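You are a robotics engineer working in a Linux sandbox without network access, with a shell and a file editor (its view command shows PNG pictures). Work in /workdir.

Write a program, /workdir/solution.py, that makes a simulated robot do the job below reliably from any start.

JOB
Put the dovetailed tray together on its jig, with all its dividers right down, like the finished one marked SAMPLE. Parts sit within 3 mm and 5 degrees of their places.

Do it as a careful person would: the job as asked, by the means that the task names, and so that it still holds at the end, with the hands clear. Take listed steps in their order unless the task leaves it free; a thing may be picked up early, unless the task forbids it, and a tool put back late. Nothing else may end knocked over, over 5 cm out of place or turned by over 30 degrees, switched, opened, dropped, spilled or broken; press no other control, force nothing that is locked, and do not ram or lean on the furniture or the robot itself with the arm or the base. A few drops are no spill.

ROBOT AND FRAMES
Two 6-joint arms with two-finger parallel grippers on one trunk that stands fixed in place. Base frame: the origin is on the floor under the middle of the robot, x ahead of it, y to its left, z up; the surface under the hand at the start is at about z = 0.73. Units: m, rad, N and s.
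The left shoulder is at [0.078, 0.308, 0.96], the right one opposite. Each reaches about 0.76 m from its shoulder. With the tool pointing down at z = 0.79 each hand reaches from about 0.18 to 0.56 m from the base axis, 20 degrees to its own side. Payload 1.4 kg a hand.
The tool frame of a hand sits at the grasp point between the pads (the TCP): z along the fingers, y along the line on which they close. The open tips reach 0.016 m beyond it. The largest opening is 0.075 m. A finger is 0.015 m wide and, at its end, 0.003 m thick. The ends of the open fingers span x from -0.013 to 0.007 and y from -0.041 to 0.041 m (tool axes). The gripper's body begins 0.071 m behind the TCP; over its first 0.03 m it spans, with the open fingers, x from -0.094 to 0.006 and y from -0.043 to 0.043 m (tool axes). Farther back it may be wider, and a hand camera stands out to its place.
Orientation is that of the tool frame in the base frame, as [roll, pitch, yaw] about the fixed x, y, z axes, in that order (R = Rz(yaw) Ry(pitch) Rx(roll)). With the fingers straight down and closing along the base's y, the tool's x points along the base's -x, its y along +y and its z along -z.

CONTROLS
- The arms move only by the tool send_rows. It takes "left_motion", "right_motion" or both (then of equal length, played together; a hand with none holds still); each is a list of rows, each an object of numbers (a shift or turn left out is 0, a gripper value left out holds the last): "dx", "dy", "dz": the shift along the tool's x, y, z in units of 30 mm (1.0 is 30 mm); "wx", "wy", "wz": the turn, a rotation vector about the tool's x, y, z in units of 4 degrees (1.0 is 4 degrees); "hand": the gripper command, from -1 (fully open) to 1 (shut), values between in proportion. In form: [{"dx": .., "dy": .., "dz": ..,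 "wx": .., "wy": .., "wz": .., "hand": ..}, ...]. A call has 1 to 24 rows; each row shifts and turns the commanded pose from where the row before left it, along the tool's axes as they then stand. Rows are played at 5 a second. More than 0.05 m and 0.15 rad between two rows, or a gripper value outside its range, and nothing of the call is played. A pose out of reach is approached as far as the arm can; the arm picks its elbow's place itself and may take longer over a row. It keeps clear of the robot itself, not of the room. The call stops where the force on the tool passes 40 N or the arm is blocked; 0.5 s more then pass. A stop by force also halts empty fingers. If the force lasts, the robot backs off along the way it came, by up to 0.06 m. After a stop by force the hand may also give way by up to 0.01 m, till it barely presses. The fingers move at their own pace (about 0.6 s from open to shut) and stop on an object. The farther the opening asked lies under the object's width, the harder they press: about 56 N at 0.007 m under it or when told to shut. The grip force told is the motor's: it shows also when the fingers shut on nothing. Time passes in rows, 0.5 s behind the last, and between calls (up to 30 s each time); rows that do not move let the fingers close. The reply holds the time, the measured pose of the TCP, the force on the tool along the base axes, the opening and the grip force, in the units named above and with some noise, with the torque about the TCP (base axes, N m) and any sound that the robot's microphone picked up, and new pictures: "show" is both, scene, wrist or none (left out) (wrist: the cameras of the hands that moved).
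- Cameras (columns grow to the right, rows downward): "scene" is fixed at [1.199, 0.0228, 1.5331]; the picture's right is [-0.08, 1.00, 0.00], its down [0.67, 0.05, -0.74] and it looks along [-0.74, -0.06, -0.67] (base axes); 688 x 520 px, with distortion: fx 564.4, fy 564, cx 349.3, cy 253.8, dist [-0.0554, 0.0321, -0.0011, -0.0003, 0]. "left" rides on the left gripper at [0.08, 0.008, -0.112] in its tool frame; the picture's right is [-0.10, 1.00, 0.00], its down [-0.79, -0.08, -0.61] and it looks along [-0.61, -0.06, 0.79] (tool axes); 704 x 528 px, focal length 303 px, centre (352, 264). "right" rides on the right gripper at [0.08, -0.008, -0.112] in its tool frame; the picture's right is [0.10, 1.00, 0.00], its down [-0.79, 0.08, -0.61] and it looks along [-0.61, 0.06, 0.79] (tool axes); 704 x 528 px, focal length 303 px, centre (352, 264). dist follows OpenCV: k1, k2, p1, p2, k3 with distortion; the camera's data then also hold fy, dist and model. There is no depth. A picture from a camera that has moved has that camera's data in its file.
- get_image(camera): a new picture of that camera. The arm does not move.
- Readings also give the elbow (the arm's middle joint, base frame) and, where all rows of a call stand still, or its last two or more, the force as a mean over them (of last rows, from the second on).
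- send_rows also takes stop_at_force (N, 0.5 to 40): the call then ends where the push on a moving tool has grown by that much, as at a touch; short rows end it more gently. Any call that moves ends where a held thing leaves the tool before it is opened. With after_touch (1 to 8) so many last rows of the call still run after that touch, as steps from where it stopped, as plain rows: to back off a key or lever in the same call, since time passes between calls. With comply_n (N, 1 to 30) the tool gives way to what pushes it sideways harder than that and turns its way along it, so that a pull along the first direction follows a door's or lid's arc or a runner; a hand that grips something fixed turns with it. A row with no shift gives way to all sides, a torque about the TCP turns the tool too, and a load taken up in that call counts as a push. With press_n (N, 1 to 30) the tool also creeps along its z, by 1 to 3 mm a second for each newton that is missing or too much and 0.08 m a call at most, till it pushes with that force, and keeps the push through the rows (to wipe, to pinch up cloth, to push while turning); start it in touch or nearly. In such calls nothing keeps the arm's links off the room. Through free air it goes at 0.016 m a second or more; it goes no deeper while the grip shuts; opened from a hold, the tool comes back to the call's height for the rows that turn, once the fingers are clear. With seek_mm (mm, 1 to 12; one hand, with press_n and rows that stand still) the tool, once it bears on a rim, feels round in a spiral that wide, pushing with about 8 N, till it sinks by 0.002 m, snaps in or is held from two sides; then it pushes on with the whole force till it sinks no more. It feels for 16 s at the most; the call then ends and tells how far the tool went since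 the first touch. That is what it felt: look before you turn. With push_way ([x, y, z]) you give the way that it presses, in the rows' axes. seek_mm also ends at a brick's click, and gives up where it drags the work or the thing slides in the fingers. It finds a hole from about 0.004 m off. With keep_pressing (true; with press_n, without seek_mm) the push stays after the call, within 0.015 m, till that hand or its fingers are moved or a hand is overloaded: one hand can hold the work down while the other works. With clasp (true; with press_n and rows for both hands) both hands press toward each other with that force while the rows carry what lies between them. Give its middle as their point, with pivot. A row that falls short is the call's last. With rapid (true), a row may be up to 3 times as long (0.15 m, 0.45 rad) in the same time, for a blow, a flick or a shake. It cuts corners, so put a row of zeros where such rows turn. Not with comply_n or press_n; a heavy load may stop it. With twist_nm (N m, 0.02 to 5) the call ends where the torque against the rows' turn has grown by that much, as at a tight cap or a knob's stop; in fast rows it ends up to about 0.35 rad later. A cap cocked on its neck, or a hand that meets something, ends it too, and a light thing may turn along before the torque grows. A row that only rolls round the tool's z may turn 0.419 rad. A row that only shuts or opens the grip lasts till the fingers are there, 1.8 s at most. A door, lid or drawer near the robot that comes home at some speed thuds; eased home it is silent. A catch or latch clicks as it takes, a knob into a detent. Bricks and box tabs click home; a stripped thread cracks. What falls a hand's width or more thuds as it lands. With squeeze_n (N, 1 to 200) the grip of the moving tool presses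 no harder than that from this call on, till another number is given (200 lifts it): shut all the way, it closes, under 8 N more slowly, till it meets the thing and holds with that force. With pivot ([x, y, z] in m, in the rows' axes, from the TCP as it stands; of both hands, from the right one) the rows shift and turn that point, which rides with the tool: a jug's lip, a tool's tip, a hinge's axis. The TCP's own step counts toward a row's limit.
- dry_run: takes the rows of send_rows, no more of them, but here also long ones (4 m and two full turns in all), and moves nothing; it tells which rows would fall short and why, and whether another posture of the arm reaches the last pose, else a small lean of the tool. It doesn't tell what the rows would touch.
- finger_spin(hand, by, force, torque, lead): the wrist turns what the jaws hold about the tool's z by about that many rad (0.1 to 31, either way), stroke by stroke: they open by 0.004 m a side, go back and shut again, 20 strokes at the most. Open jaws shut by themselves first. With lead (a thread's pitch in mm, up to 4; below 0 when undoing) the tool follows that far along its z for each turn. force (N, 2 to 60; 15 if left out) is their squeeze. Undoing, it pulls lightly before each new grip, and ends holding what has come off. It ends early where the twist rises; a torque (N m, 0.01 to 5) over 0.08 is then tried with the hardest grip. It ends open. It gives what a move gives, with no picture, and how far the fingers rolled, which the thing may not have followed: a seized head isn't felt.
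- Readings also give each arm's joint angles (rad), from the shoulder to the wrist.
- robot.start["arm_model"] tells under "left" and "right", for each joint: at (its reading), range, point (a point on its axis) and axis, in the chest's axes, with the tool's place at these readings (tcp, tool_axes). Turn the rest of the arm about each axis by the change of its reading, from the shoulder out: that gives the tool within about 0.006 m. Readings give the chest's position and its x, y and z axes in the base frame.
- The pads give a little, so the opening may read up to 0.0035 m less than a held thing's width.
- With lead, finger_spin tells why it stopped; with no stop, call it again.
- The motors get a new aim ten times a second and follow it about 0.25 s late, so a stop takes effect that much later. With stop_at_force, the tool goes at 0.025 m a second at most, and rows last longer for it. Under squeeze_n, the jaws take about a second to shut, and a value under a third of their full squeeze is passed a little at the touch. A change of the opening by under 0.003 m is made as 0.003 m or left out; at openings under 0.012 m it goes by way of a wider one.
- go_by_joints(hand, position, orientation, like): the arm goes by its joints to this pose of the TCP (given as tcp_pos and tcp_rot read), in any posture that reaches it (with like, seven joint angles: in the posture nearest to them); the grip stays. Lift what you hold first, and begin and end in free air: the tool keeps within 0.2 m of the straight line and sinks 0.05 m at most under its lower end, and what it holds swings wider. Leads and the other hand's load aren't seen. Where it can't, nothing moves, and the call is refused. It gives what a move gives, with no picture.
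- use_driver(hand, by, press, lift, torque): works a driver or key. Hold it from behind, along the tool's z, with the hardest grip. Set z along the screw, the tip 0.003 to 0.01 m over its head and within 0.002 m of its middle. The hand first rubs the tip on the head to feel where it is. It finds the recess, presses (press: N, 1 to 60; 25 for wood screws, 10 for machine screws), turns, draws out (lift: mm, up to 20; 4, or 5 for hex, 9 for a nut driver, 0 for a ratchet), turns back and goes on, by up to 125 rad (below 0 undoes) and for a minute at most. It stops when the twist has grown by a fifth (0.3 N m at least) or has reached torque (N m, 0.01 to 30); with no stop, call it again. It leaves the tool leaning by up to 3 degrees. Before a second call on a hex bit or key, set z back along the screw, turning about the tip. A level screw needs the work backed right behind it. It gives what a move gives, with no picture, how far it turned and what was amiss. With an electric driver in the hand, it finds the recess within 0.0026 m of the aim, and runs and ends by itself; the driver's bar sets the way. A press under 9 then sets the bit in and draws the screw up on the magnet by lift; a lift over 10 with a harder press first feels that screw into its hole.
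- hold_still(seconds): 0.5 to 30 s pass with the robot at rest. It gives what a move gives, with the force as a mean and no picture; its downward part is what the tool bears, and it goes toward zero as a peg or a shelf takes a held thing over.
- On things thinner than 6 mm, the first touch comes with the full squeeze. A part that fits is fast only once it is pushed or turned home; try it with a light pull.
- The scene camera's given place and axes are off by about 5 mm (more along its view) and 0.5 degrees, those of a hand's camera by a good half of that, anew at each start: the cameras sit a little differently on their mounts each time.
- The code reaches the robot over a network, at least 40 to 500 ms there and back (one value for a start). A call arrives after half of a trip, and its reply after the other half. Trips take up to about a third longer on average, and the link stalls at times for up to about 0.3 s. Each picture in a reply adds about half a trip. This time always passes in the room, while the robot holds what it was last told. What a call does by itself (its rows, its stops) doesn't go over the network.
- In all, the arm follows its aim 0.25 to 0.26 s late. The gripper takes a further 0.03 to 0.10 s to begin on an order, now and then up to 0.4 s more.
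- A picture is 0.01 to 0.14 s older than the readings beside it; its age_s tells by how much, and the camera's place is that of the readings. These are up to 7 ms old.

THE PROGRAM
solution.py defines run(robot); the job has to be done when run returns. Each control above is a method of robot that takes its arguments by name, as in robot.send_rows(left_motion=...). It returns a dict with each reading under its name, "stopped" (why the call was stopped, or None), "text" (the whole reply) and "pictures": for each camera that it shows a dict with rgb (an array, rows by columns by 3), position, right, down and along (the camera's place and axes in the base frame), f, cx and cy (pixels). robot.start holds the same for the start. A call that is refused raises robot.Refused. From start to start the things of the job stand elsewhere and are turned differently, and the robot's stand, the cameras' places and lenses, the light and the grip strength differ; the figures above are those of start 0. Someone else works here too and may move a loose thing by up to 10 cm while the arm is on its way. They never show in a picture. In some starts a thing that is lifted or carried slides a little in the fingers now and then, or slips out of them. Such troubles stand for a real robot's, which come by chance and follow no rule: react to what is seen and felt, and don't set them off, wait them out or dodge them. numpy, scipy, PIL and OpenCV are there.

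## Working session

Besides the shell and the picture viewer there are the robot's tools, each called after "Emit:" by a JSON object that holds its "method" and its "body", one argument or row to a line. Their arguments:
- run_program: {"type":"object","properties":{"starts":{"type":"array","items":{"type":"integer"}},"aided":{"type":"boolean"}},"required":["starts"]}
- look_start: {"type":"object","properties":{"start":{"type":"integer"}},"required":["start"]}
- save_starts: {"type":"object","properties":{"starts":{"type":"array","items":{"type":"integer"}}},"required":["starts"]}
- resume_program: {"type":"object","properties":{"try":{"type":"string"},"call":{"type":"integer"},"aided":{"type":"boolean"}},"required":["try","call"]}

Start 0 reads:
clock: 0.0
left_tcp_pos: [0.2933, 0.4162, 1.0121]
left_tcp_rot: [3.138, -0.009, -3.129]
left_wrist_force: [1.0, -0.1, 0.5]
left_torque: [-0.01, 0.01, -0.01]
left_grip_width: 0.075
left_finger_force: 0.1
left_joint angles: [-0.394, 0.122, 0.0, 1.571, 1.456, 1.578, -0.382]
left_elbow: [0.1081, 0.3199, 1.2221]
right_tcp_pos: [0.2223, -0.5021, 0.9642]
right_tcp_rot: [3.137, -0.012, 3.133]
right_wrist_force: [-0.7, -0.3, -0.5]
right_torque: [-0.01, -0.03, 0.0]
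right_grip_width: 0.075
right_finger_force: 0.1
right_joint angles: [-0.771, 0.079, 0.0, 1.81, 1.265, 1.576, -0.763]
right_elbow: [0.0891, -0.328, 1.223]
chest position: [-0.0, 0.0001, 0.9601]
chest axes: [[1.0, -0.0002, 0.0], [0.0002, 1.0, 0.0], [0.0, 0.0, 1.0]]
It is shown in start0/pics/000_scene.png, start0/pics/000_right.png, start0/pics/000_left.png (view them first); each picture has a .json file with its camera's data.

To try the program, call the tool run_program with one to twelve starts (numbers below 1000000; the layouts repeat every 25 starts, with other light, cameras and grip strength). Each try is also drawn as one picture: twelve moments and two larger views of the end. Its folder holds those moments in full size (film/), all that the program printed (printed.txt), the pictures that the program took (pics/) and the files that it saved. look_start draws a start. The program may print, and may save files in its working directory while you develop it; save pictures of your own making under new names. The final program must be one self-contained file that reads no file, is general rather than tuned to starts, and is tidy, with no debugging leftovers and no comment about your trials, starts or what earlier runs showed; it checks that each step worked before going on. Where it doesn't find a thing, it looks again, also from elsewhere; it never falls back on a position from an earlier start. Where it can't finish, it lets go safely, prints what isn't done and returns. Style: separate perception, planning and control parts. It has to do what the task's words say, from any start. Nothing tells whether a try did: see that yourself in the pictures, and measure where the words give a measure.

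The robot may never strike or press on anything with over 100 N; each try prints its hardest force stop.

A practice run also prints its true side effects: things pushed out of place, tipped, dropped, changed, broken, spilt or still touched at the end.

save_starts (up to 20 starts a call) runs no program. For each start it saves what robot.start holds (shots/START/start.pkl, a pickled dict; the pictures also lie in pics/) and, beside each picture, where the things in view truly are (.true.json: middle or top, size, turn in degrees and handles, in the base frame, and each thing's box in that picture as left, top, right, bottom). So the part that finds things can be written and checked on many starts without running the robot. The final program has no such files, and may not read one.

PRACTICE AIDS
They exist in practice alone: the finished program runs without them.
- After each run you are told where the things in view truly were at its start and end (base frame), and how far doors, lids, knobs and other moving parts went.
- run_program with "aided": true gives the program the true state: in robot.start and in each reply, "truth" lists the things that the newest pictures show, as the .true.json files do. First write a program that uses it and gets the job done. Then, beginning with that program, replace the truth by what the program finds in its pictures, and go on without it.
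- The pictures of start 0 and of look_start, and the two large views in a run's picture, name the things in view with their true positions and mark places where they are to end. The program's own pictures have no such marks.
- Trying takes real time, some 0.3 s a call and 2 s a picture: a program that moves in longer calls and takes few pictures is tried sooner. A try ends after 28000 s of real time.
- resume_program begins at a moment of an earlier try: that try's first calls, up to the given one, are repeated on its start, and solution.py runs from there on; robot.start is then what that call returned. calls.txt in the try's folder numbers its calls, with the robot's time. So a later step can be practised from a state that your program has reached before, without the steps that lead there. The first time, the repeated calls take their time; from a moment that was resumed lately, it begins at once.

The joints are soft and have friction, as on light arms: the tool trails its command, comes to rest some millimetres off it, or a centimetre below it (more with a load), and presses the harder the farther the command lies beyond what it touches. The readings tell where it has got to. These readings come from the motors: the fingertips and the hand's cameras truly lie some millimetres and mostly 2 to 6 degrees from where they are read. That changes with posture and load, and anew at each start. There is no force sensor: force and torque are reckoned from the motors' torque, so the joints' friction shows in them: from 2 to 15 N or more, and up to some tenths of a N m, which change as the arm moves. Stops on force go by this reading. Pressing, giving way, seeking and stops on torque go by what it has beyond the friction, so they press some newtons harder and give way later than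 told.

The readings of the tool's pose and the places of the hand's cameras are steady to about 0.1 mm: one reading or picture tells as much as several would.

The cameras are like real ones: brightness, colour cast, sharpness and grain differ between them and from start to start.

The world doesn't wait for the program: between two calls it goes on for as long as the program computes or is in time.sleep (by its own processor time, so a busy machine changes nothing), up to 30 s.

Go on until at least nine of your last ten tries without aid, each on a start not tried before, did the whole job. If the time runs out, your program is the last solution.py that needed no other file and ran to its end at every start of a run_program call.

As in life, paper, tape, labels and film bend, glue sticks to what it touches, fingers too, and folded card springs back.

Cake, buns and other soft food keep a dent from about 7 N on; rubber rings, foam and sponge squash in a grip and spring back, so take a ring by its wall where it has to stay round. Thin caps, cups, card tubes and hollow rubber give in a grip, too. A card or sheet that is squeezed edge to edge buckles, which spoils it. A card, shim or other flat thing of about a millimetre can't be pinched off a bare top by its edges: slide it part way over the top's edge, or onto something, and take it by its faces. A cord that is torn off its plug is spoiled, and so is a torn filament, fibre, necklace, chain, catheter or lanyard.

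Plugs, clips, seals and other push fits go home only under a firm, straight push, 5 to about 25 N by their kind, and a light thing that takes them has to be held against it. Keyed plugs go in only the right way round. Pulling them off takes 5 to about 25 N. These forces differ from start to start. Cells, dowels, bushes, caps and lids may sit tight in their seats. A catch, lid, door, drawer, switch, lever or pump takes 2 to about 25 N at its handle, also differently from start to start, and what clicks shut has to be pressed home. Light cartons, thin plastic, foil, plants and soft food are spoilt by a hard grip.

```bash
cd /workdir; ls -laR . | head -50; cat start0/pics/*.json; nproc; free -g; python3 -c "import numpy, scipy, cv2, PIL; print(numpy.__version__, scipy.__version__, cv2.__version__, PIL.__version__)"; pip list 2>/dev/null
```

```text
.:
total 16
drwxr-xr-x  4 agent agent 4096 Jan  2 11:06 .
drwxr-xr-x 22 root  root  4096 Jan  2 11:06 ..
drwxr-xr-x  2 agent agent 4096 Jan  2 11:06 pics
drwxr-xr-x  3 agent agent 4096 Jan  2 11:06 start0

./pics:
total 8
drwxr-xr-x 2 agent agent 4096 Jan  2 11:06 .
drwxr-xr-x 4 agent agent 4096 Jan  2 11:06 ..

./start0:
total 12
drwxr-xr-x 3 agent agent 4096 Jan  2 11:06 .
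drwxr-xr-x 4 agent agent 4096 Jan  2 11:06 ..
drwxr-xr-x 2 agent agent 4096 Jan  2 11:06 pics

./start0/pics:
total 1424
drwxr-xr-x 2 agent agent   4096 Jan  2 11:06 .
drwxr-xr-x 3 agent agent   4096 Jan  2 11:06 ..
-rw-r--r-- 1 agent agent    194 Jan  1  1970 000_left.json
-rw-r--r-- 1 agent agent 518660 Jan  1  1970 000_left.png
-rw-r--r-- 1 agent agent    198 Jan  1  1970 000_right.json
-rw-r--r-- 1 agent agent 475931 Jan  1  1970 000_right.png
-rw-r--r-- 1 agent agent    277 Jan  1  1970 000_scene.json
-rw-r--r-- 1 agent agent 435655 Jan  1  1970 000_scene.png
{"position": [0.2148, 0.4227, 1.1226], "right": [0.084, 0.9965, 0.001], "down": [0.7934, -0.0675, 0.605], "along": [0.6029, -0.05, -0.7962], "f": 302.8, "cx": 352.0, "cy": 264.0, "age_s": 0.041}{"position": [0.1439, -0.5083, 1.077], "right": [-0.0901, 0.9959, 0.0039], "down": [0.7953, 0.0696, 0.6022], "along": [0.5995, 0.0574, -0.7983], "f": 302.8, "cx": 352.0, "cy": 264.0, "age_s": 0.022}{"position": [1.199, 0.0228, 1.5331], "right": [-0.0752, 0.9972, 0.0], "down": [0.6689, 0.0505, -0.7416], "along": [-0.7395, -0.0558, -0.6708], "f": 564.4, "cx": 349.3, "cy": 253.8, "fy": 564.0, "dist": [-0.0554, 0.0321, -0.0011, -0.0003, 0], "model": "radial", "age_s": 0.024}2
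               total        used        free      shared  buff/cache   available
Mem:               3           0           3           0           0           3
Swap:              0           0           0
2.3.5 1.16.1 4.12.0 12.3.0
```

View /workdir/start0/pics/000_scene.png

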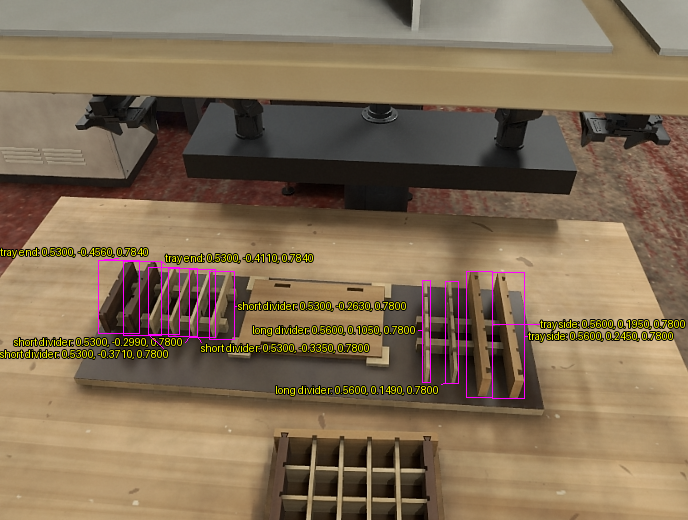

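View /workdir/start0/pics/000_left.png

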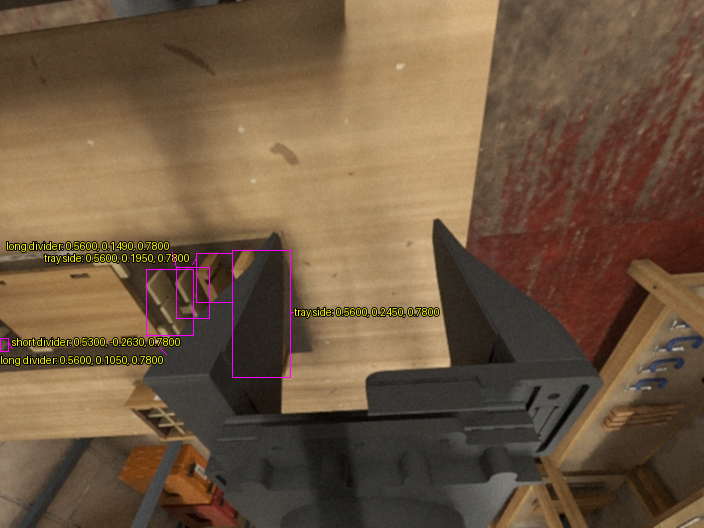

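View /workdir/start0/pics/000_right.png

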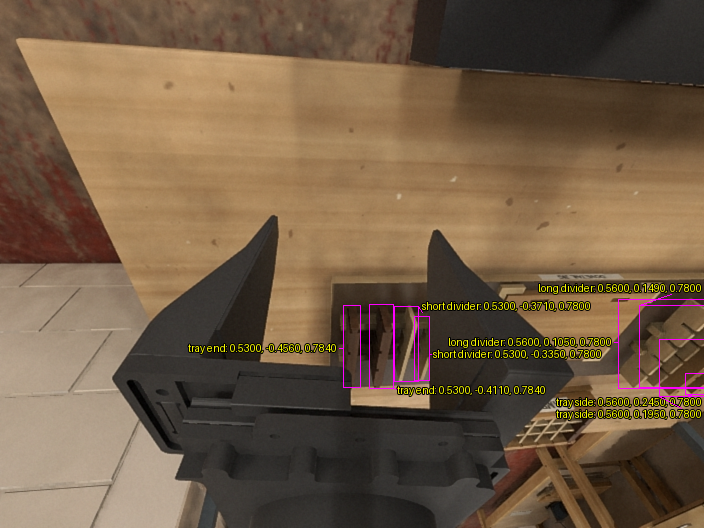

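Emit:
{"method": "save_starts", "body": {
  "starts": [0,1,2,3,4,5,6,7,8,9,10,11,12,13,14,15,16,17,18,19]
}}

```text
shots/0: start.pkl, pics/000_scene.true.json, pics/000_right.true.json, pics/000_left.true.json
shots/1: start.pkl, pics/000_scene.true.json, pics/000_right.true.json, pics/000_left.true.json
shots/2: start.pkl, pics/000_scene.true.json, pics/000_right.true.json, pics/000_left.true.json
shots/3: start.pkl, pics/000_scene.true.json, pics/000_right.true.json, pics/000_left.true.json
shots/4: start.pkl, pics/000_scene.true.json, pics/000_right.true.json, pics/000_left.true.json
shots/5: start.pkl, pics/000_scene.true.json, pics/000_right.true.json, pics/000_left.true.json
shots/6: start.pkl, pics/000_scene.true.json, pics/000_right.true.json, pics/000_left.true.json
shots/7: start.pkl, pics/000_scene.true.json, pics/000_right.true.json, pics/000_left.true.json
shots/8: start.pkl, pics/000_scene.true.json, pics/000_right.true.json, pics/000_left.true.json
shots/9: start.pkl, pics/000_scene.true.json, pics/000_right.true.json, pics/000_left.true.json
shots/10: start.pkl, pics/000_scene.true.json, pics/000_right.true.json, pics/000_left.true.json
shots/11: start.pkl, pics/000_scene.true.json, pics/000_right.true.json, pics/000_left.true.json
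shots/12: start.pkl, pics/000_scene.true.json, pics/000_right.true.json, pics/000_left.true.json
shots/13: start.pkl, pics/000_scene.true.json, pics/000_right.true.json, pics/000_left.true.json
shots/14: start.pkl, pics/000_scene.true.json, pics/000_right.true.json, pics/000_left.true.json
shots/15: start.pkl, pics/000_scene.true.json, pics/000_right.true.json, pics/000_left.true.json
shots/16: start.pkl, pics/000_scene.true.json, pics/000_right.true.json, pics/000_left.true.json
shots/17: start.pkl, pics/000_scene.true.json, pics/000_right.true.json, pics/000_left.true.json
shots/18: start.pkl, pics/000_scene.true.json, pics/000_right.true.json, pics/000_left.true.json
shots/19: start.pkl, pics/000_scene.true.json, pics/000_right.true.json, pics/000_left.true.json
```

```bash
cd /workdir; ls -R shots/0; cat shots/0/pics/000_scene.true.json; echo; python3 -c "
import pickle
s=pickle.load(open('shots/0/start.pkl','rb'))
for k,v in s.items():
    if k=='pictures':
        for c,p in v.items(): print(c,{a:(b if a!='rgb' else b.shape) for a,b in p.items()})
    else: print(k,':',v)
"
```

```text
shots/0:
pics
start.pkl

shots/0/pics:
000_left.json
000_left.png
000_left.true.json
000_right.json
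000_right.png
000_right.true.json
000_scene.json
000_scene.png
000_scene.true.json
{"time_s": 0.0, "things": [{"name": "tray side", "centre": [0.56, 0.245, 0.78], "size": [0.24, 0.014, 0.056], "yaw": 0.0, "tilt": 0, "foot_top_z": [0.752, 0.808], "box": [492, 272, 524, 398]}, {"name": "tray side", "centre": [0.56, 0.195, 0.78], "size": [0.24, 0.014, 0.056], "yaw": 0.0, "tilt": 0, "foot_top_z": [0.752, 0.808], "box": [466, 271, 492, 397]}, {"name": "tray end", "centre": [0.53, -0.411, 0.784], "size": [0.014, 0.142, 0.048], "yaw": -90.0, "tilt": 0, "foot_top_z": [0.76, 0.808], "box": [123, 261, 161, 335]}, {"name": "tray end", "centre": [0.53, -0.456, 0.784], "size": [0.014, 0.142, 0.048], "yaw": -90.0, "tilt": 0, "foot_top_z": [0.76, 0.808], "box": [98, 260, 139, 333]}, {"name": "long divider", "centre": [0.56, 0.149, 0.78], "size": [0.201, 0.006, 0.04], "yaw": 0.0, "tilt": 0, "foot_top_z": [0.76, 0.8], "box": [445, 281, 458, 383]}, {"name": "long divider", "centre": [0.56, 0.105, 0.78], "size": [0.201, 0.006, 0.04], "yaw": 0.0, "tilt": 0, "foot_top_z": [0.76, 0.8], "box": [422, 280, 430, 382]}, {"name": "short divider", "centre": [0.53, -0.263, 0.78], "size": [0.135, 0.006, 0.04], "yaw": 0.0, "tilt": 0, "foot_top_z": [0.76, 0.8], "box": [209, 271, 234, 339]}, {"name": "short divider", "centre": [0.53, -0.299, 0.78], "size": [0.135, 0.006, 0.04], "yaw": 0.0, "tilt": 0, "foot_top_z": [0.76, 0.8], "box": [189, 269, 215, 337]}, {"name": "short divider", "centre": [0.53, -0.335, 0.78], "size": [0.135, 0.006, 0.04], "yaw": 0.0, "tilt": 0, "foot_top_z": [0.76, 0.8], "box": [168, 268, 197, 336]}, {"name": "short divider", "centre": [0.53, -0.371, 0.78], "size": [0.135, 0.006, 0.04], "yaw": 0.0, "tilt": 0, "foot_top_z": [0.76, 0.8], "box": [148, 267, 179, 334]}]}
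stopped : None
text : clock: 0.0
left_tcp_pos: [0.2933, 0.4162, 1.0121]
left_tcp_rot: [3.138, -0.009, -3.129]
left_wrist_force: [1.0, -0.1, 0.5]
left_torque: [-0.01, 0.01, -0.01]
left_grip_width: 0.075
left_finger_force: 0.1
left_joint angles: [-0.394, 0.122, 0.0, 1.571, 1.456, 1.578, -0.382]
left_elbow: [0.1081, 0.3199, 1.2221]
right_tcp_pos: [0.2223, -0.5021, 0.9642]
right_tcp_rot: [3.137, -0.012, 3.133]
right_wrist_force: [-0.7, -0.3, -0.5]
right_torque: [-0.01, -0.03, 0.0]
right_grip_width: 0.075
right_finger_force: 0.1
right_joint angles: [-0.771, 0.079, 0.0, 1.81, 1.265, 1.576, -0.763]
right_elbow: [0.0891, -0.328, 1.223]
chest position: [-0.0, 0.0001, 0.9601]
chest axes: [[1.0, -0.0002, 0.0], [0.0002, 1.0, 0.0], [0.0, 0.0, 1.0]]
clock : 0.0
left_tcp_pos : [0.2933, 0.4162, 1.0121]
left_tcp_rot : [3.138, -0.009, -3.129]
left_wrist_force : [1.0, -0.1, 0.5]
left_torque : [-0.01, 0.01, -0.01]
left_grip_width : 0.075
left_finger_force : 0.1
left_joint angles : [-0.394, 0.122, 0.0, 1.571, 1.456, 1.578, -0.382]
left_elbow : [0.1081, 0.3199, 1.2221]
right_tcp_pos : [0.2223, -0.5021, 0.9642]
right_tcp_rot : [3.137, -0.012, 3.133]
right_wrist_force : [-0.7, -0.3, -0.5]
right_torque : [-0.01, -0.03, 0.0]
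right_grip_width : 0.075
right_finger_force : 0.1
right_joint angles : [-0.771, 0.079, 0.0, 1.81, 1.265, 1.576, -0.763]
right_elbow : [0.0891, -0.328, 1.223]
chest position : [-0.0, 0.0001, 0.9601]
chest axes : [[1.0, -0.0002, 0.0], [0.0002, 1.0, 0.0], [0.0, 0.0, 1.0]]
scene {'position': array([1.199 , 0.0228, 1.5331]), 'right': array([-0.0752,  0.9972,  0.    ]), 'down': array([ 0.6689,  0.0505, -0.7416]), 'along': array([-0.7395, -0.0558, -0.6708]), 'f': 564.4, 'cx': 349.3, 'cy': 253.8, 'fy': 564.0, 'dist': array([-0.0554,  0.0321, -0.0011, -0.0003,  0.    ]), 'model': 'radial', 'age_s': 0.024, 'rgb': (520, 688, 3)}
right {'position': array([ 0.1439, -0.5083,  1.077 ]), 'right': array([-0.0901,  0.9959,  0.0039]), 'down': array([0.7953, 0.0696, 0.6022]), 'along': array([ 0.5995,  0.0574, -0.7983]), 'f': 302.8, 'cx': 352.0, 'cy': 264.0, 'age_s': 0.022, 'rgb': (528, 704, 3)}
left {'position': array([0.2148, 0.4227, 1.1226]), 'right': array([0.084 , 0.9965, 0.001 ]), 'down': array([ 0.7934, -0.0675,  0.605 ]), 'along': array([ 0.6029, -0.05  , -0.7962]), 'f': 302.8, 'cx': 352.0, 'cy': 264.0, 'age_s': 0.041, 'rgb': (528, 704, 3)}
arm_model : {'left': {'at': [-0.39462, 0.12182, 0.0, 1.5701, 1.4563, 1.5776, -0.38258], 'range': [[-2.58309, 3.01942], [-1.53589, 2.05949], [0.0, 0.0], [0.03491, 3.05433], [-1.53589, 1.53589], [0.03491, 3.10669], [-2.05949, 2.05949]], 'point': [[0.06, 0.3, -0.0409], [0.0785, 0.3077, 0.0], [0.0785, 0.3077, 0.0], [0.1081, 0.32, 0.262], [0.3393, 0.4163, 0.292], [0.3753, 0.4313, 0.2177], [0.3385, 0.4162, 0.1827]], 'axis': [[0.0, 0.0, -1.0], [-0.3844, 0.9232, 0.0], [0.0, 0.0, 0.0], [-0.3844, 0.9232, 0.0], [-0.3844, 0.9232, 0.0], [0.9231, 0.3844, -0.0066], [0.0087, -0.0038, 1.0]], 'slides': [False, False, False, False, False, False, False], 'tcp': [0.2934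, 0.4162, 0.0521], 'tool_axes': [[-0.9999, -0.012, 0.0087], [-0.0119, 0.9999, 0.0039], [-0.0087, 0.0038, -1.0]]}, 'right': {'at': [-0.77178, 0.07802, 0.0, 1.80938, 1.26624, 1.57603, -0.76288], 'range': [[-2.58309, 3.01942], [-1.53589, 2.05949], [0.0, 0.0], [0.03491, 3.05433], [-1.53589, 1.53589], [0.03491, 3.10669], [-2.05949, 2.05949]], 'point': [[0.06, -0.3, -0.0409], [0.0744, -0.3139, 0.0], [0.0744, -0.3139, 0.0], [0.0891, -0.3283, 0.2632], [0.2693, -0.5037, 0.244], [0.297, -0.5306, 0.1695], [0.2682, -0.5029, 0.1347]], 'axis': [[0.0, 0.0, 1.0], [0.6974, 0.7166, 0.0], [0.0, 0.0, 0.0], [0.6974, 0.7166, 0.0], [0.6974, 0.7166, 0.0], [-0.7166, 0.6974, 0.0119], [-0.0122, 0.0045, -0.9999]], 'slides': [False, False, False, False, False, False, False], 'tcp': [0.2227, -0.5019, 0.0042], 'tool_axes': [[-0.9999, 0.0089, 0.0123], [0.009, 1.0, 0.0044], [-0.0122, 0.0045, -0.9999]]}}
```

```bash
cd /workdir; python3 -c "
from PIL import Image
W,H=688,520
for g in range(0,2):
    im=Image.new('RGB',(W*3,H*3))
    for i in range(9):
        im.paste(Image.open(f'shots/{g*9+i}/pics/000_scene.png'),((i%3)*W,(i//3)*H))
    im.save(f'pics/m{g}.png')
"
```

```text
(no output)
```

View /workdir/pics/m0.png

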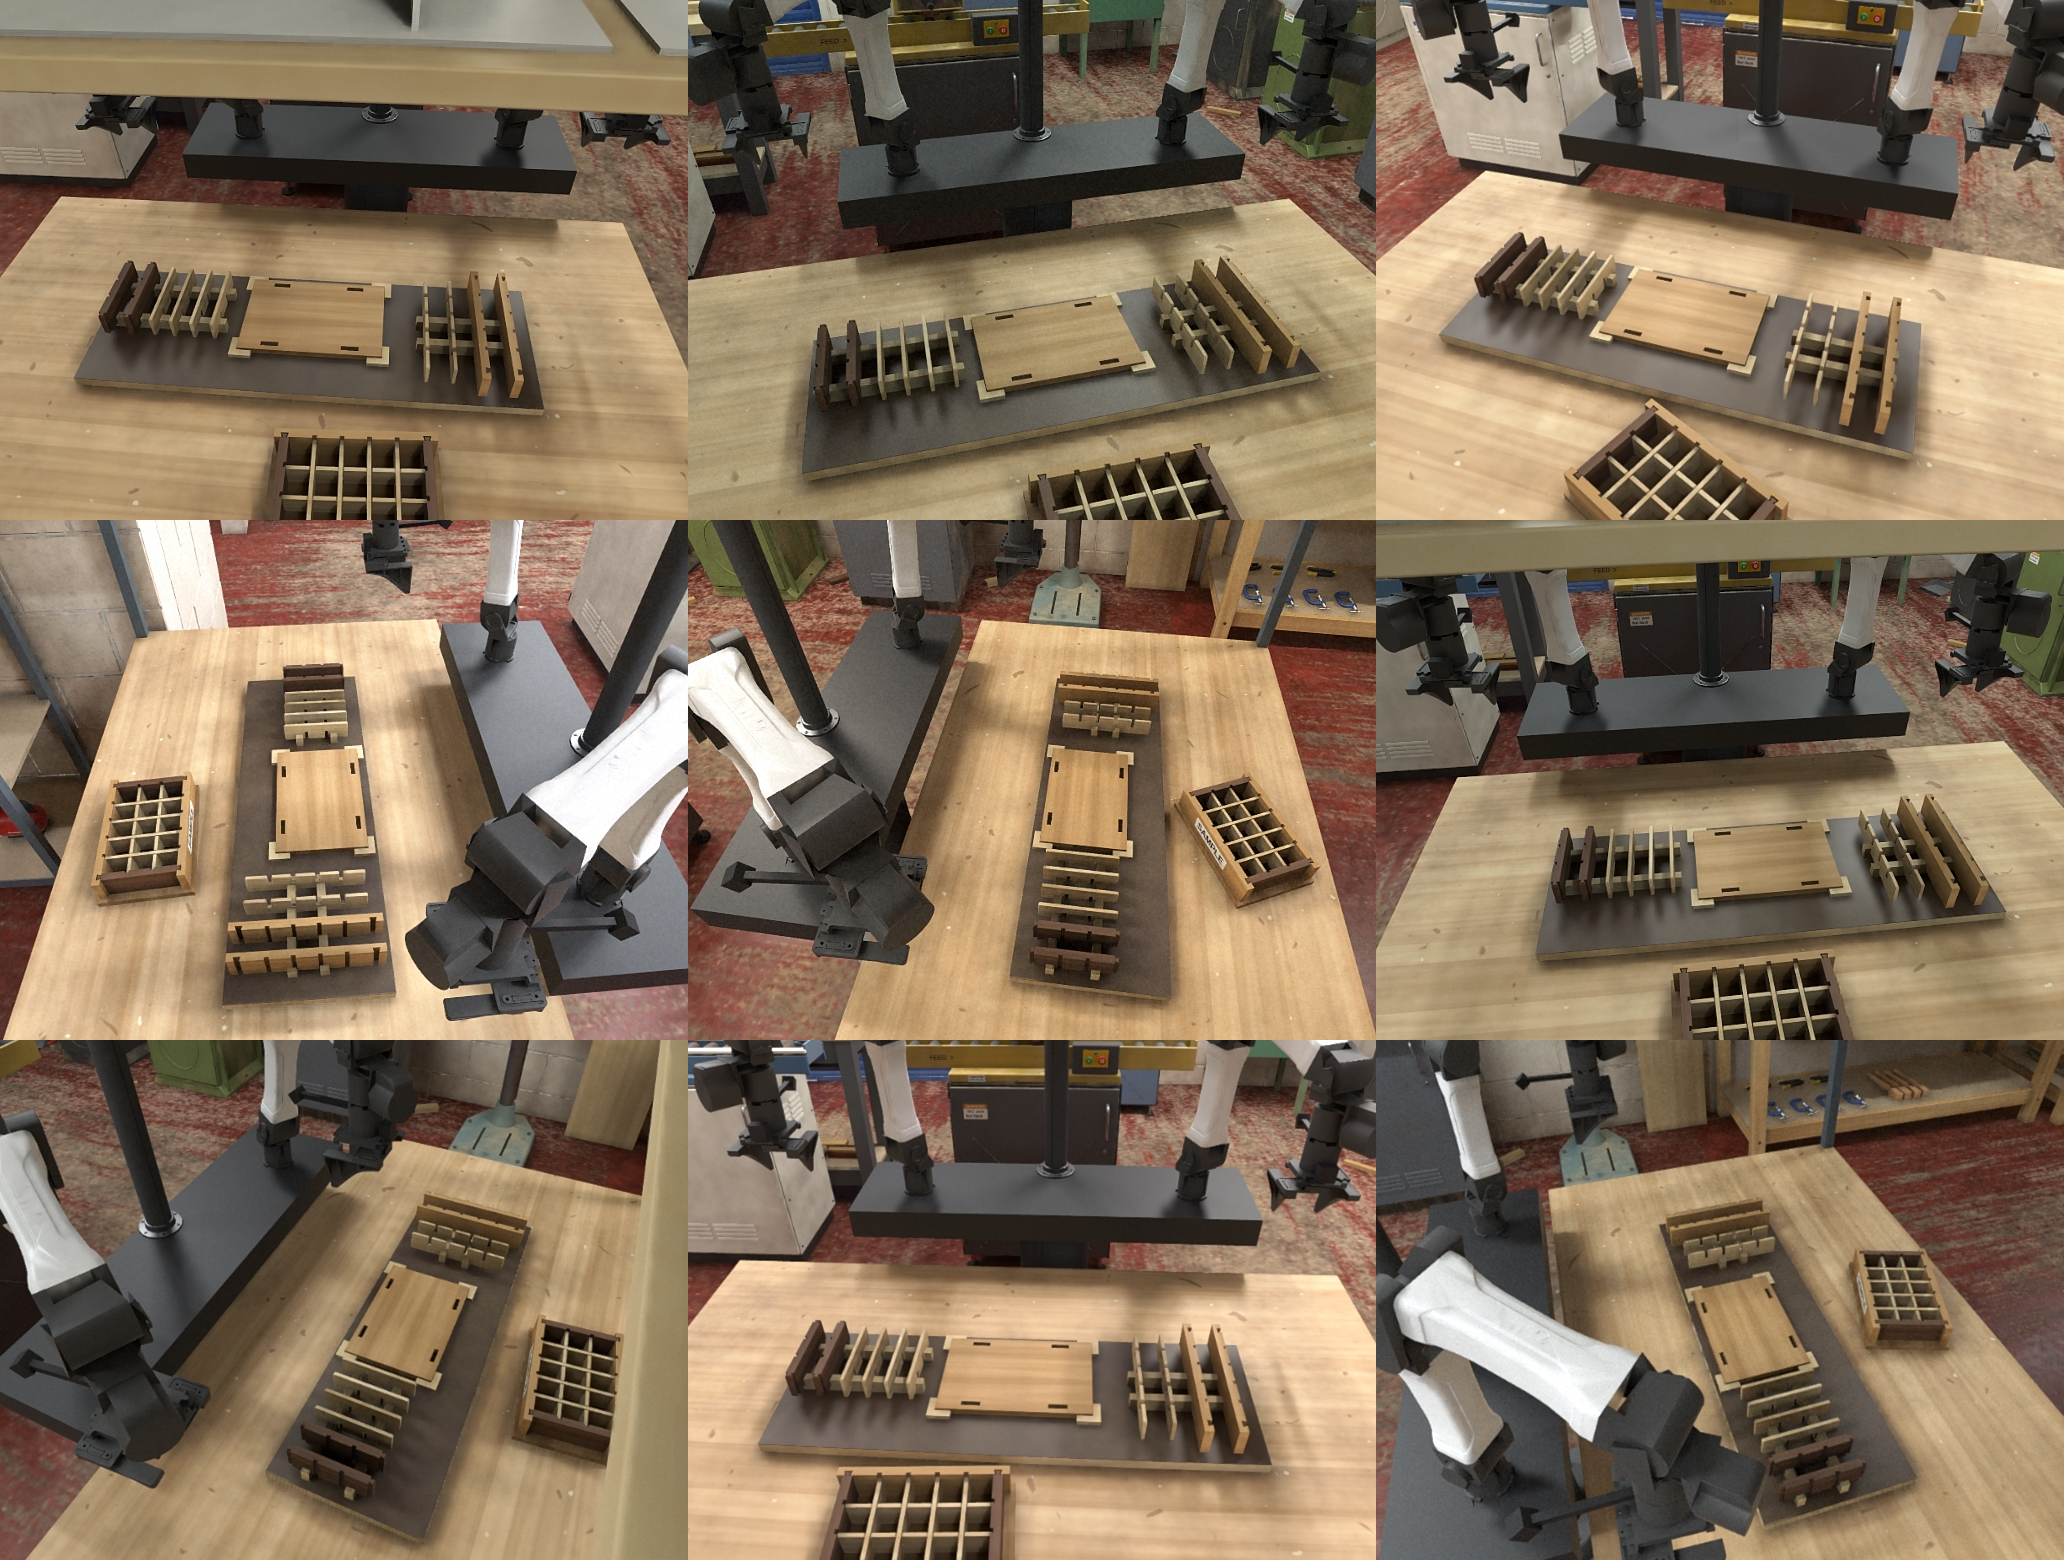

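```bash
cd /workdir; python3 -c "
import json,pickle
for i in range(20):
    t=json.load(open(f'shots/{i}/pics/000_scene.true.json'))
    s=pickle.load(open(f'shots/{i}/start.pkl','rb'))
    print(i,s['left_tcp_pos'],s['right_tcp_pos'],s['chest position'],s['pictures']['scene']['position'])
    for th in t['things']: print('   ',th['name'],th['centre'],th['size'],th['yaw'],th['foot_top_z'])
" | head -130
```

```text
0 [0.2933, 0.4162, 1.0121] [0.2223, -0.5021, 0.9642] [-0.0, 0.0001, 0.9601] [1.199  0.0228 1.5331]
    tray side [0.56, 0.245, 0.78] [0.24, 0.014, 0.056] 0.0 [0.752, 0.808]
    tray side [0.56, 0.195, 0.78] [0.24, 0.014, 0.056] 0.0 [0.752, 0.808]
    tray end [0.53, -0.411, 0.784] [0.014, 0.142, 0.048] -90.0 [0.76, 0.808]
    tray end [0.53, -0.456, 0.784] [0.014, 0.142, 0.048] -90.0 [0.76, 0.808]
    long divider [0.56, 0.149, 0.78] [0.201, 0.006, 0.04] 0.0 [0.76, 0.8]
    long divider [0.56, 0.105, 0.78] [0.201, 0.006, 0.04] 0.0 [0.76, 0.8]
    short divider [0.53, -0.263, 0.78] [0.135, 0.006, 0.04] 0.0 [0.76, 0.8]
    short divider [0.53, -0.299, 0.78] [0.135, 0.006, 0.04] 0.0 [0.76, 0.8]
    short divider [0.53, -0.335, 0.78] [0.135, 0.006, 0.04] 0.0 [0.76, 0.8]
    short divider [0.53, -0.371, 0.78] [0.135, 0.006, 0.04] 0.0 [0.76, 0.8]
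1 [0.293, 0.4161, 0.962] [0.2231, -0.5042, 1.0027] [-0.0, 0.0001, 0.9601] [ 1.2278 -0.2865  1.4522]
    tray side [0.56, 0.245, 0.78] [0.24, 0.014, 0.056] 0.0 [0.752, 0.808]
    tray side [0.56, 0.195, 0.78] [0.24, 0.014, 0.056] 0.0 [0.752, 0.808]
    tray end [0.53, -0.411, 0.784] [0.014, 0.142, 0.048] -90.0 [0.76, 0.808]
    tray end [0.53, -0.456, 0.784] [0.014, 0.142, 0.048] -90.0 [0.76, 0.808]
    long divider [0.56, 0.149, 0.78] [0.201, 0.006, 0.04] 0.0 [0.76, 0.8]
    long divider [0.56, 0.105, 0.78] [0.201, 0.006, 0.04] 0.0 [0.76, 0.8]
    short divider [0.53, -0.263, 0.78] [0.135, 0.006, 0.04] 0.0 [0.76, 0.8]
    short divider [0.53, -0.299, 0.78] [0.135, 0.006, 0.04] 0.0 [0.76, 0.8]
    short divider [0.53, -0.335, 0.78] [0.135, 0.006, 0.04] 0.0 [0.76, 0.8]
    short divider [0.53, -0.371, 0.78] [0.135, 0.006, 0.04] 0.0 [0.76, 0.8]
2 [0.2682, 0.4558, 0.9979] [0.2573, -0.4701, 0.9911] [-0.0, 0.0, 0.9601] [1.2136 0.2817 1.4692]
    tray side [0.56, 0.345, 0.78] [0.24, 0.014, 0.056] 0.0 [0.752, 0.808]
    tray side [0.56, 0.295, 0.78] [0.24, 0.014, 0.056] 0.0 [0.752, 0.808]
    tray end [0.53, -0.311, 0.784] [0.014, 0.142, 0.048] -90.0 [0.76, 0.808]
    tray end [0.53, -0.356, 0.784] [0.014, 0.142, 0.048] -90.0 [0.76, 0.808]
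    long divider [0.56, 0.249, 0.78] [0.201, 0.006, 0.04] 0.0 [0.76, 0.8]
    long divider [0.56, 0.205, 0.78] [0.201, 0.006, 0.04] 0.0 [0.76, 0.8]
    short divider [0.53, -0.163, 0.78] [0.135, 0.006, 0.04] 0.0 [0.76, 0.8]
    short divider [0.53, -0.199, 0.78] [0.135, 0.006, 0.04] 0.0 [0.76, 0.8]
    short divider [0.53, -0.235, 0.78] [0.135, 0.006, 0.04] 0.0 [0.76, 0.8]
    short divider [0.53, -0.271, 0.78] [0.135, 0.006, 0.04] 0.0 [0.76, 0.8]
3 [0.2703, 0.4576, 0.9628] [0.2572, -0.4696, 0.9618] [0.0001, 0.0001, 0.9599] [0.4721 0.685  1.5822]
    tray side [0.51, 0.345, 0.78] [0.24, 0.014, 0.056] 0.0 [0.752, 0.808]
    tray side [0.51, 0.295, 0.78] [0.24, 0.014, 0.056] 0.0 [0.752, 0.808]
    tray end [0.48, -0.311, 0.784] [0.014, 0.142, 0.048] -90.0 [0.76, 0.808]
    tray end [0.48, -0.356, 0.784] [0.014, 0.142, 0.048] -90.0 [0.76, 0.808]
    long divider [0.51, 0.249, 0.78] [0.201, 0.006, 0.04] 0.0 [0.76, 0.8]
    long divider [0.51, 0.205, 0.78] [0.201, 0.006, 0.04] 0.0 [0.76, 0.8]
    short divider [0.48, -0.163, 0.78] [0.135, 0.006, 0.04] 0.0 [0.76, 0.8]
    short divider [0.48, -0.199, 0.78] [0.135, 0.006, 0.04] 0.0 [0.76, 0.8]
    short divider [0.48, -0.235, 0.78] [0.135, 0.006, 0.04] 0.0 [0.76, 0.8]
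    short divider [0.48, -0.271, 0.78] [0.135, 0.006, 0.04] 0.0 [0.76, 0.8]
4 [0.2826, 0.4358, 0.9834] [0.239, -0.4857, 1.0007] [0.0001, -0.0, 0.9599] [ 0.5082 -0.722   1.5897]
    tray side [0.56, 0.295, 0.78] [0.24, 0.014, 0.056] 0.0 [0.752, 0.808]
    tray side [0.56, 0.245, 0.78] [0.24, 0.014, 0.056] 0.0 [0.752, 0.808]
    tray end [0.53, -0.361, 0.784] [0.014, 0.142, 0.048] -90.0 [0.76, 0.808]
    tray end [0.53, -0.406, 0.784] [0.014, 0.142, 0.048] -90.0 [0.76, 0.808]
    long divider [0.56, 0.199, 0.78] [0.201, 0.006, 0.04] 0.0 [0.76, 0.8]
    long divider [0.56, 0.155, 0.78] [0.201, 0.006, 0.04] 0.0 [0.76, 0.8]
    short divider [0.53, -0.213, 0.78] [0.135, 0.006, 0.04] 0.0 [0.76, 0.8]
    short divider [0.53, -0.249, 0.78] [0.135, 0.006, 0.04] 0.0 [0.76, 0.8]
    short divider [0.53, -0.285, 0.78] [0.135, 0.006, 0.04] 0.0 [0.76, 0.8]
    short divider [0.53, -0.321, 0.78] [0.135, 0.006, 0.04] 0.0 [0.76, 0.8]
5 [0.254, 0.4758, 0.9639] [0.2734, -0.4501, 1.016] [0.0001, 0.0, 0.9601] [ 1.1952 -0.073   1.4992]
    tray side [0.51, 0.395, 0.78] [0.24, 0.014, 0.056] 0.0 [0.752, 0.808]
    tray side [0.51, 0.345, 0.78] [0.24, 0.014, 0.056] 0.0 [0.752, 0.808]
    tray end [0.48, -0.261, 0.784] [0.014, 0.142, 0.048] -90.0 [0.76, 0.808]
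    tray end [0.48, -0.306, 0.784] [0.014, 0.142, 0.048] -90.0 [0.76, 0.808]
    long divider [0.51, 0.299, 0.78] [0.201, 0.006, 0.04] 0.0 [0.76, 0.8]
    long divider [0.51, 0.255, 0.78] [0.201, 0.006, 0.04] 0.0 [0.76, 0.8]
    short divider [0.48, -0.113, 0.78] [0.135, 0.006, 0.04] 0.0 [0.76, 0.8]
    short divider [0.48, -0.149, 0.78] [0.135, 0.006, 0.04] 0.0 [0.76, 0.8]
    short divider [0.48, -0.185, 0.78] [0.135, 0.006, 0.04] 0.0 [0.76, 0.8]
    short divider [0.48, -0.221, 0.78] [0.135, 0.006, 0.04] 0.0 [0.76, 0.8]
6 [0.3042, 0.1356, 1.0064] [0.2698, -0.4472, 0.962] [-0.0, -0.0, 0.96] [ 0.6614 -0.646   1.5768]
    tray side [0.51, 0.395, 0.78] [0.24, 0.014, 0.056] 0.0 [0.752, 0.808]
    tray side [0.51, 0.345, 0.78] [0.24, 0.014, 0.056] 0.0 [0.752, 0.808]
    tray end [0.48, -0.261, 0.784] [0.014, 0.142, 0.048] -90.0 [0.76, 0.808]
    tray end [0.48, -0.306, 0.784] [0.014, 0.142, 0.048] -90.0 [0.76, 0.808]
    long divider [0.51, 0.299, 0.78] [0.201, 0.006, 0.04] 0.0 [0.76, 0.8]
    long divider [0.51, 0.255, 0.78] [0.201, 0.006, 0.04] 0.0 [0.76, 0.8]
    short divider [0.48, -0.113, 0.78] [0.135, 0.006, 0.04] 0.0 [0.76, 0.8]
    short divider [0.48, -0.149, 0.78] [0.135, 0.006, 0.04] 0.0 [0.76, 0.8]
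    short divider [0.48, -0.185, 0.78] [0.135, 0.006, 0.04] 0.0 [0.76, 0.8]
    short divider [0.48, -0.221, 0.78] [0.135, 0.006, 0.04] 0.0 [0.76, 0.8]
    tray bottom [0.48, 0.055, 0.756] [0.252, 0.168, 0.012] -90.0 [0.75, 0.762]
    dovetail jig board [0.51, 0.055, 0.752] [0.78, 0.264, 0.044] -90.0 [0.73, 0.774]
7 [0.2814, 0.4374, 0.9631] [0.2418, -0.4891, 1.0057] [0.0, 0.0001, 0.9602] [1.2518 0.035  1.4922]
    tray side [0.56, 0.295, 0.78] [0.24, 0.014, 0.056] 0.0 [0.752, 0.808]
    tray side [0.56, 0.245, 0.78] [0.24, 0.014, 0.056] 0.0 [0.752, 0.808]
    tray end [0.53, -0.361, 0.784] [0.014, 0.142, 0.048] -90.0 [0.76, 0.808]
    tray end [0.53, -0.406, 0.784] [0.014, 0.142, 0.048] -90.0 [0.76, 0.808]
    long divider [0.56, 0.199, 0.78] [0.201, 0.006, 0.04] 0.0 [0.76, 0.8]
    long divider [0.56, 0.155, 0.78] [0.201, 0.006, 0.04] 0.0 [0.76, 0.8]
    short divider [0.53, -0.213, 0.78] [0.135, 0.006, 0.04] 0.0 [0.76, 0.8]
    short divider [0.53, -0.249, 0.78] [0.135, 0.006, 0.04] 0.0 [0.76, 0.8]
    short divider [0.53, -0.285, 0.78] [0.135, 0.006, 0.04] 0.0 [0.76, 0.8]
    short divider [0.53, -0.321, 0.78] [0.135, 0.006, 0.04] 0.0 [0.76, 0.8]
8 [0.2819, 0.4367, 0.9845] [0.2401, -0.4883, 0.9636] [-0.0001, 0.0001, 0.96] [ 0.2863 -0.7162  1.5653]
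    tray side [0.56, 0.295, 0.78] [0.24, 0.014, 0.056] 0.0 [0.752, 0.808]
    tray side [0.56, 0.245, 0.78] [0.24, 0.014, 0.056] 0.0 [0.752, 0.808]
    tray end [0.53, -0.361, 0.784] [0.014, 0.142, 0.048] -90.0 [0.76, 0.808]
    tray end [0.53, -0.406, 0.784] [0.014, 0.142, 0.048] -90.0 [0.76, 0.808]
    long divider [0.56, 0.199, 0.78] [0.201, 0.006, 0.04] 0.0 [0.76, 0.8]
    long divider [0.56, 0.155, 0.78] [0.201, 0.006, 0.04] 0.0 [0.76, 0.8]
    short divider [0.53, -0.213, 0.78] [0.135, 0.006, 0.04] 0.0 [0.76, 0.8]
    short divider [0.53, -0.249, 0.78] [0.135, 0.006, 0.04] 0.0 [0.76, 0.8]
    short divider [0.53, -0.285, 0.78] [0.135, 0.006, 0.04] 0.0 [0.76, 0.8]
    short divider [0.53, -0.321, 0.78] [0.135, 0.006, 0.04] 0.0 [0.76, 0.8]
9 [0.2551, 0.4758, 1.0013] [0.2714, -0.4509, 0.9626] [-0.0001, -0.0, 0.96] [1.2898 0.2114 1.4001]
    tray side [0.56, 0.395, 0.78] [0.24, 0.014, 0.056] 0.0 [0.752, 0.808]
    tray side [0.56, 0.345, 0.78] [0.24, 0.014, 0.056] 0.0 [0.752, 0.808]
    tray end [0.53, -0.261, 0.784] [0.014, 0.142, 0.048] -90.0 [0.76, 0.808]
    tray end [0.53, -0.306, 0.784] [0.014, 0.142, 0.048] -90.0 [0.76, 0.808]
    long divider [0.56, 0.299, 0.78] [0.201, 0.006, 0.04] 0.0 [0.76, 0.8]
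    long divider [0.56, 0.255, 0.78] [0.201, 0.006, 0.04] 0.0 [0.76, 0.8]
    short divider [0.53, -0.113, 0.78] [0.135, 0.006, 0.04] 0.0 [0.76, 0.8]
    short divider [0.53, -0.149, 0.78] [0.135, 0.006, 0.04] 0.0 [0.76, 0.8]
    short divider [0.53, -0.185, 0.78] [0.135, 0.006, 0.04] 0.0 [0.76, 0.8]
    short divider [0.53, -0.221, 0.78] [0.135, 0.006, 0.04] 0.0 [0.76, 0.8]
10 [0.2541, 0.4762, 1.0203] [0.2733, -0.452, 0.9625] [-0.0001, 0.0001, 0.96] [0.5383 0.6531 1.6311]
    tray side [0.51, 0.395, 0.78] [0.24, 0.014, 0.056] 0.0 [0.752, 0.808]
    tray side [0.51, 0.345, 0.78] [0.24, 0.014, 0.056] 0.0 [0.752, 0.808]
    tray end [0.48, -0.261, 0.784] [0.014, 0.142, 0.048] -90.0 [0.76, 0.808]
    tray end [0.48, -0.306, 0.784] [0.014, 0.142, 0.048] -90.0 [0.76, 0.808]
    long divider [0.51, 0.299, 0.78] [0.201, 0.006, 0.04] 0.0 [0.76, 0.8]
    long divider [0.51, 0.255, 0.78] [0.201, 0.006, 0.04] 0.0 [0.76, 0.8]
    short divider [0.48, -0.113, 0.78] [0.135, 0.006, 0.04] 0.0 [0.76, 0.8]
    short divider [0.48, -0.149, 0.78] [0.135, 0.006, 0.04] 0.0 [0.76, 0.8]
    short divider [0.48, -0.185, 0.78] [0.135, 0.006, 0.04] 0.0 [0.76, 0.8]
    short divider [0.48, -0.221, 0.78] [0.135, 0.006, 0.04] 0.0 [0.76, 0.8]
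11 [0.299, 0.1464, 0.9649] [0.2701, -0.4499, 0.9628] [-0.0, -0.0001, 0.9597] [1.0576 0.3844 1.484 ]
    tray side [0.51, 0.395, 0.78] [0.24, 0.014, 0.056] 0.0 [0.752, 0.808]
    tray side [0.51, 0.345, 0.78] [0.24, 0.014, 0.056] 0.0 [0.752, 0.808]
    tray end [0.48, -0.261, 0.784] [0.014, 0.142, 0.048] -90.0 [0.76, 0.808]
    tray end [0.48, -0.306, 0.784] [0.014, 0.142, 0.048] -90.0 [0.76, 0.808]
    long divider [0.51, 0.299, 0.78] [0.201, 0.006, 0.04] 0.0 [0.76, 0.8]
    long divider [0.51, 0.255, 0.78] [0.201, 0.006, 0.04] 0.0 [0.76, 0.8]Exception ignored on flushing sys.stdout:
BrokenPipeError: [Errno 32] Broken pipe
```

Emit:
{"method": "save_starts", "body": {
  "starts": [20,21,22,23,24,25,26,27,28,29,30,31,32,33,34,35,36,37,38,39]
}}

```text
shots/20: start.pkl, pics/000_scene.true.json, pics/000_right.true.json, pics/000_left.true.json
shots/21: start.pkl, pics/000_scene.true.json, pics/000_right.true.json, pics/000_left.true.json
shots/22: start.pkl, pics/000_scene.true.json, pics/000_right.true.json, pics/000_left.true.json
shots/23: start.pkl, pics/000_scene.true.json, pics/000_right.true.json, pics/000_left.true.json
shots/24: start.pkl, pics/000_scene.true.json, pics/000_right.true.json, pics/000_left.true.json
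shots/25: start.pkl, pics/000_scene.true.json, pics/000_right.true.json, pics/000_left.true.json
shots/26: start.pkl, pics/000_scene.true.json, pics/000_right.true.json, pics/000_left.true.json
shots/27: start.pkl, pics/000_scene.true.json, pics/000_right.true.json, pics/000_left.true.json
shots/28: start.pkl, pics/000_scene.true.json, pics/000_right.true.json, pics/000_left.true.json
shots/29: start.pkl, pics/000_scene.true.json, pics/000_right.true.json, pics/000_left.true.json
shots/30: start.pkl, pics/000_scene.true.json, pics/000_right.true.json, pics/000_left.true.json
shots/31: start.pkl, pics/000_scene.true.json, pics/000_right.true.json, pics/000_left.true.json
shots/32: start.pkl, pics/000_scene.true.json, pics/000_right.true.json, pics/000_left.true.json
shots/33: start.pkl, pics/000_scene.true.json, pics/000_right.true.json, pics/000_left.true.json
shots/34: start.pkl, pics/000_scene.true.json, pics/000_right.true.json, pics/000_left.true.json
shots/35: start.pkl, pics/000_scene.true.json, pics/000_right.true.json, pics/000_left.true.json
shots/36: start.pkl, pics/000_scene.true.json, pics/000_right.true.json, pics/000_left.true.json
shots/37: start.pkl, pics/000_scene.true.json, pics/000_right.true.json, pics/000_left.true.json
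shots/38: start.pkl, pics/000_scene.true.json, pics/000_right.true.json, pics/000_left.true.json
shots/39: start.pkl, pics/000_scene.true.json, pics/000_right.true.json, pics/000_left.true.json
```

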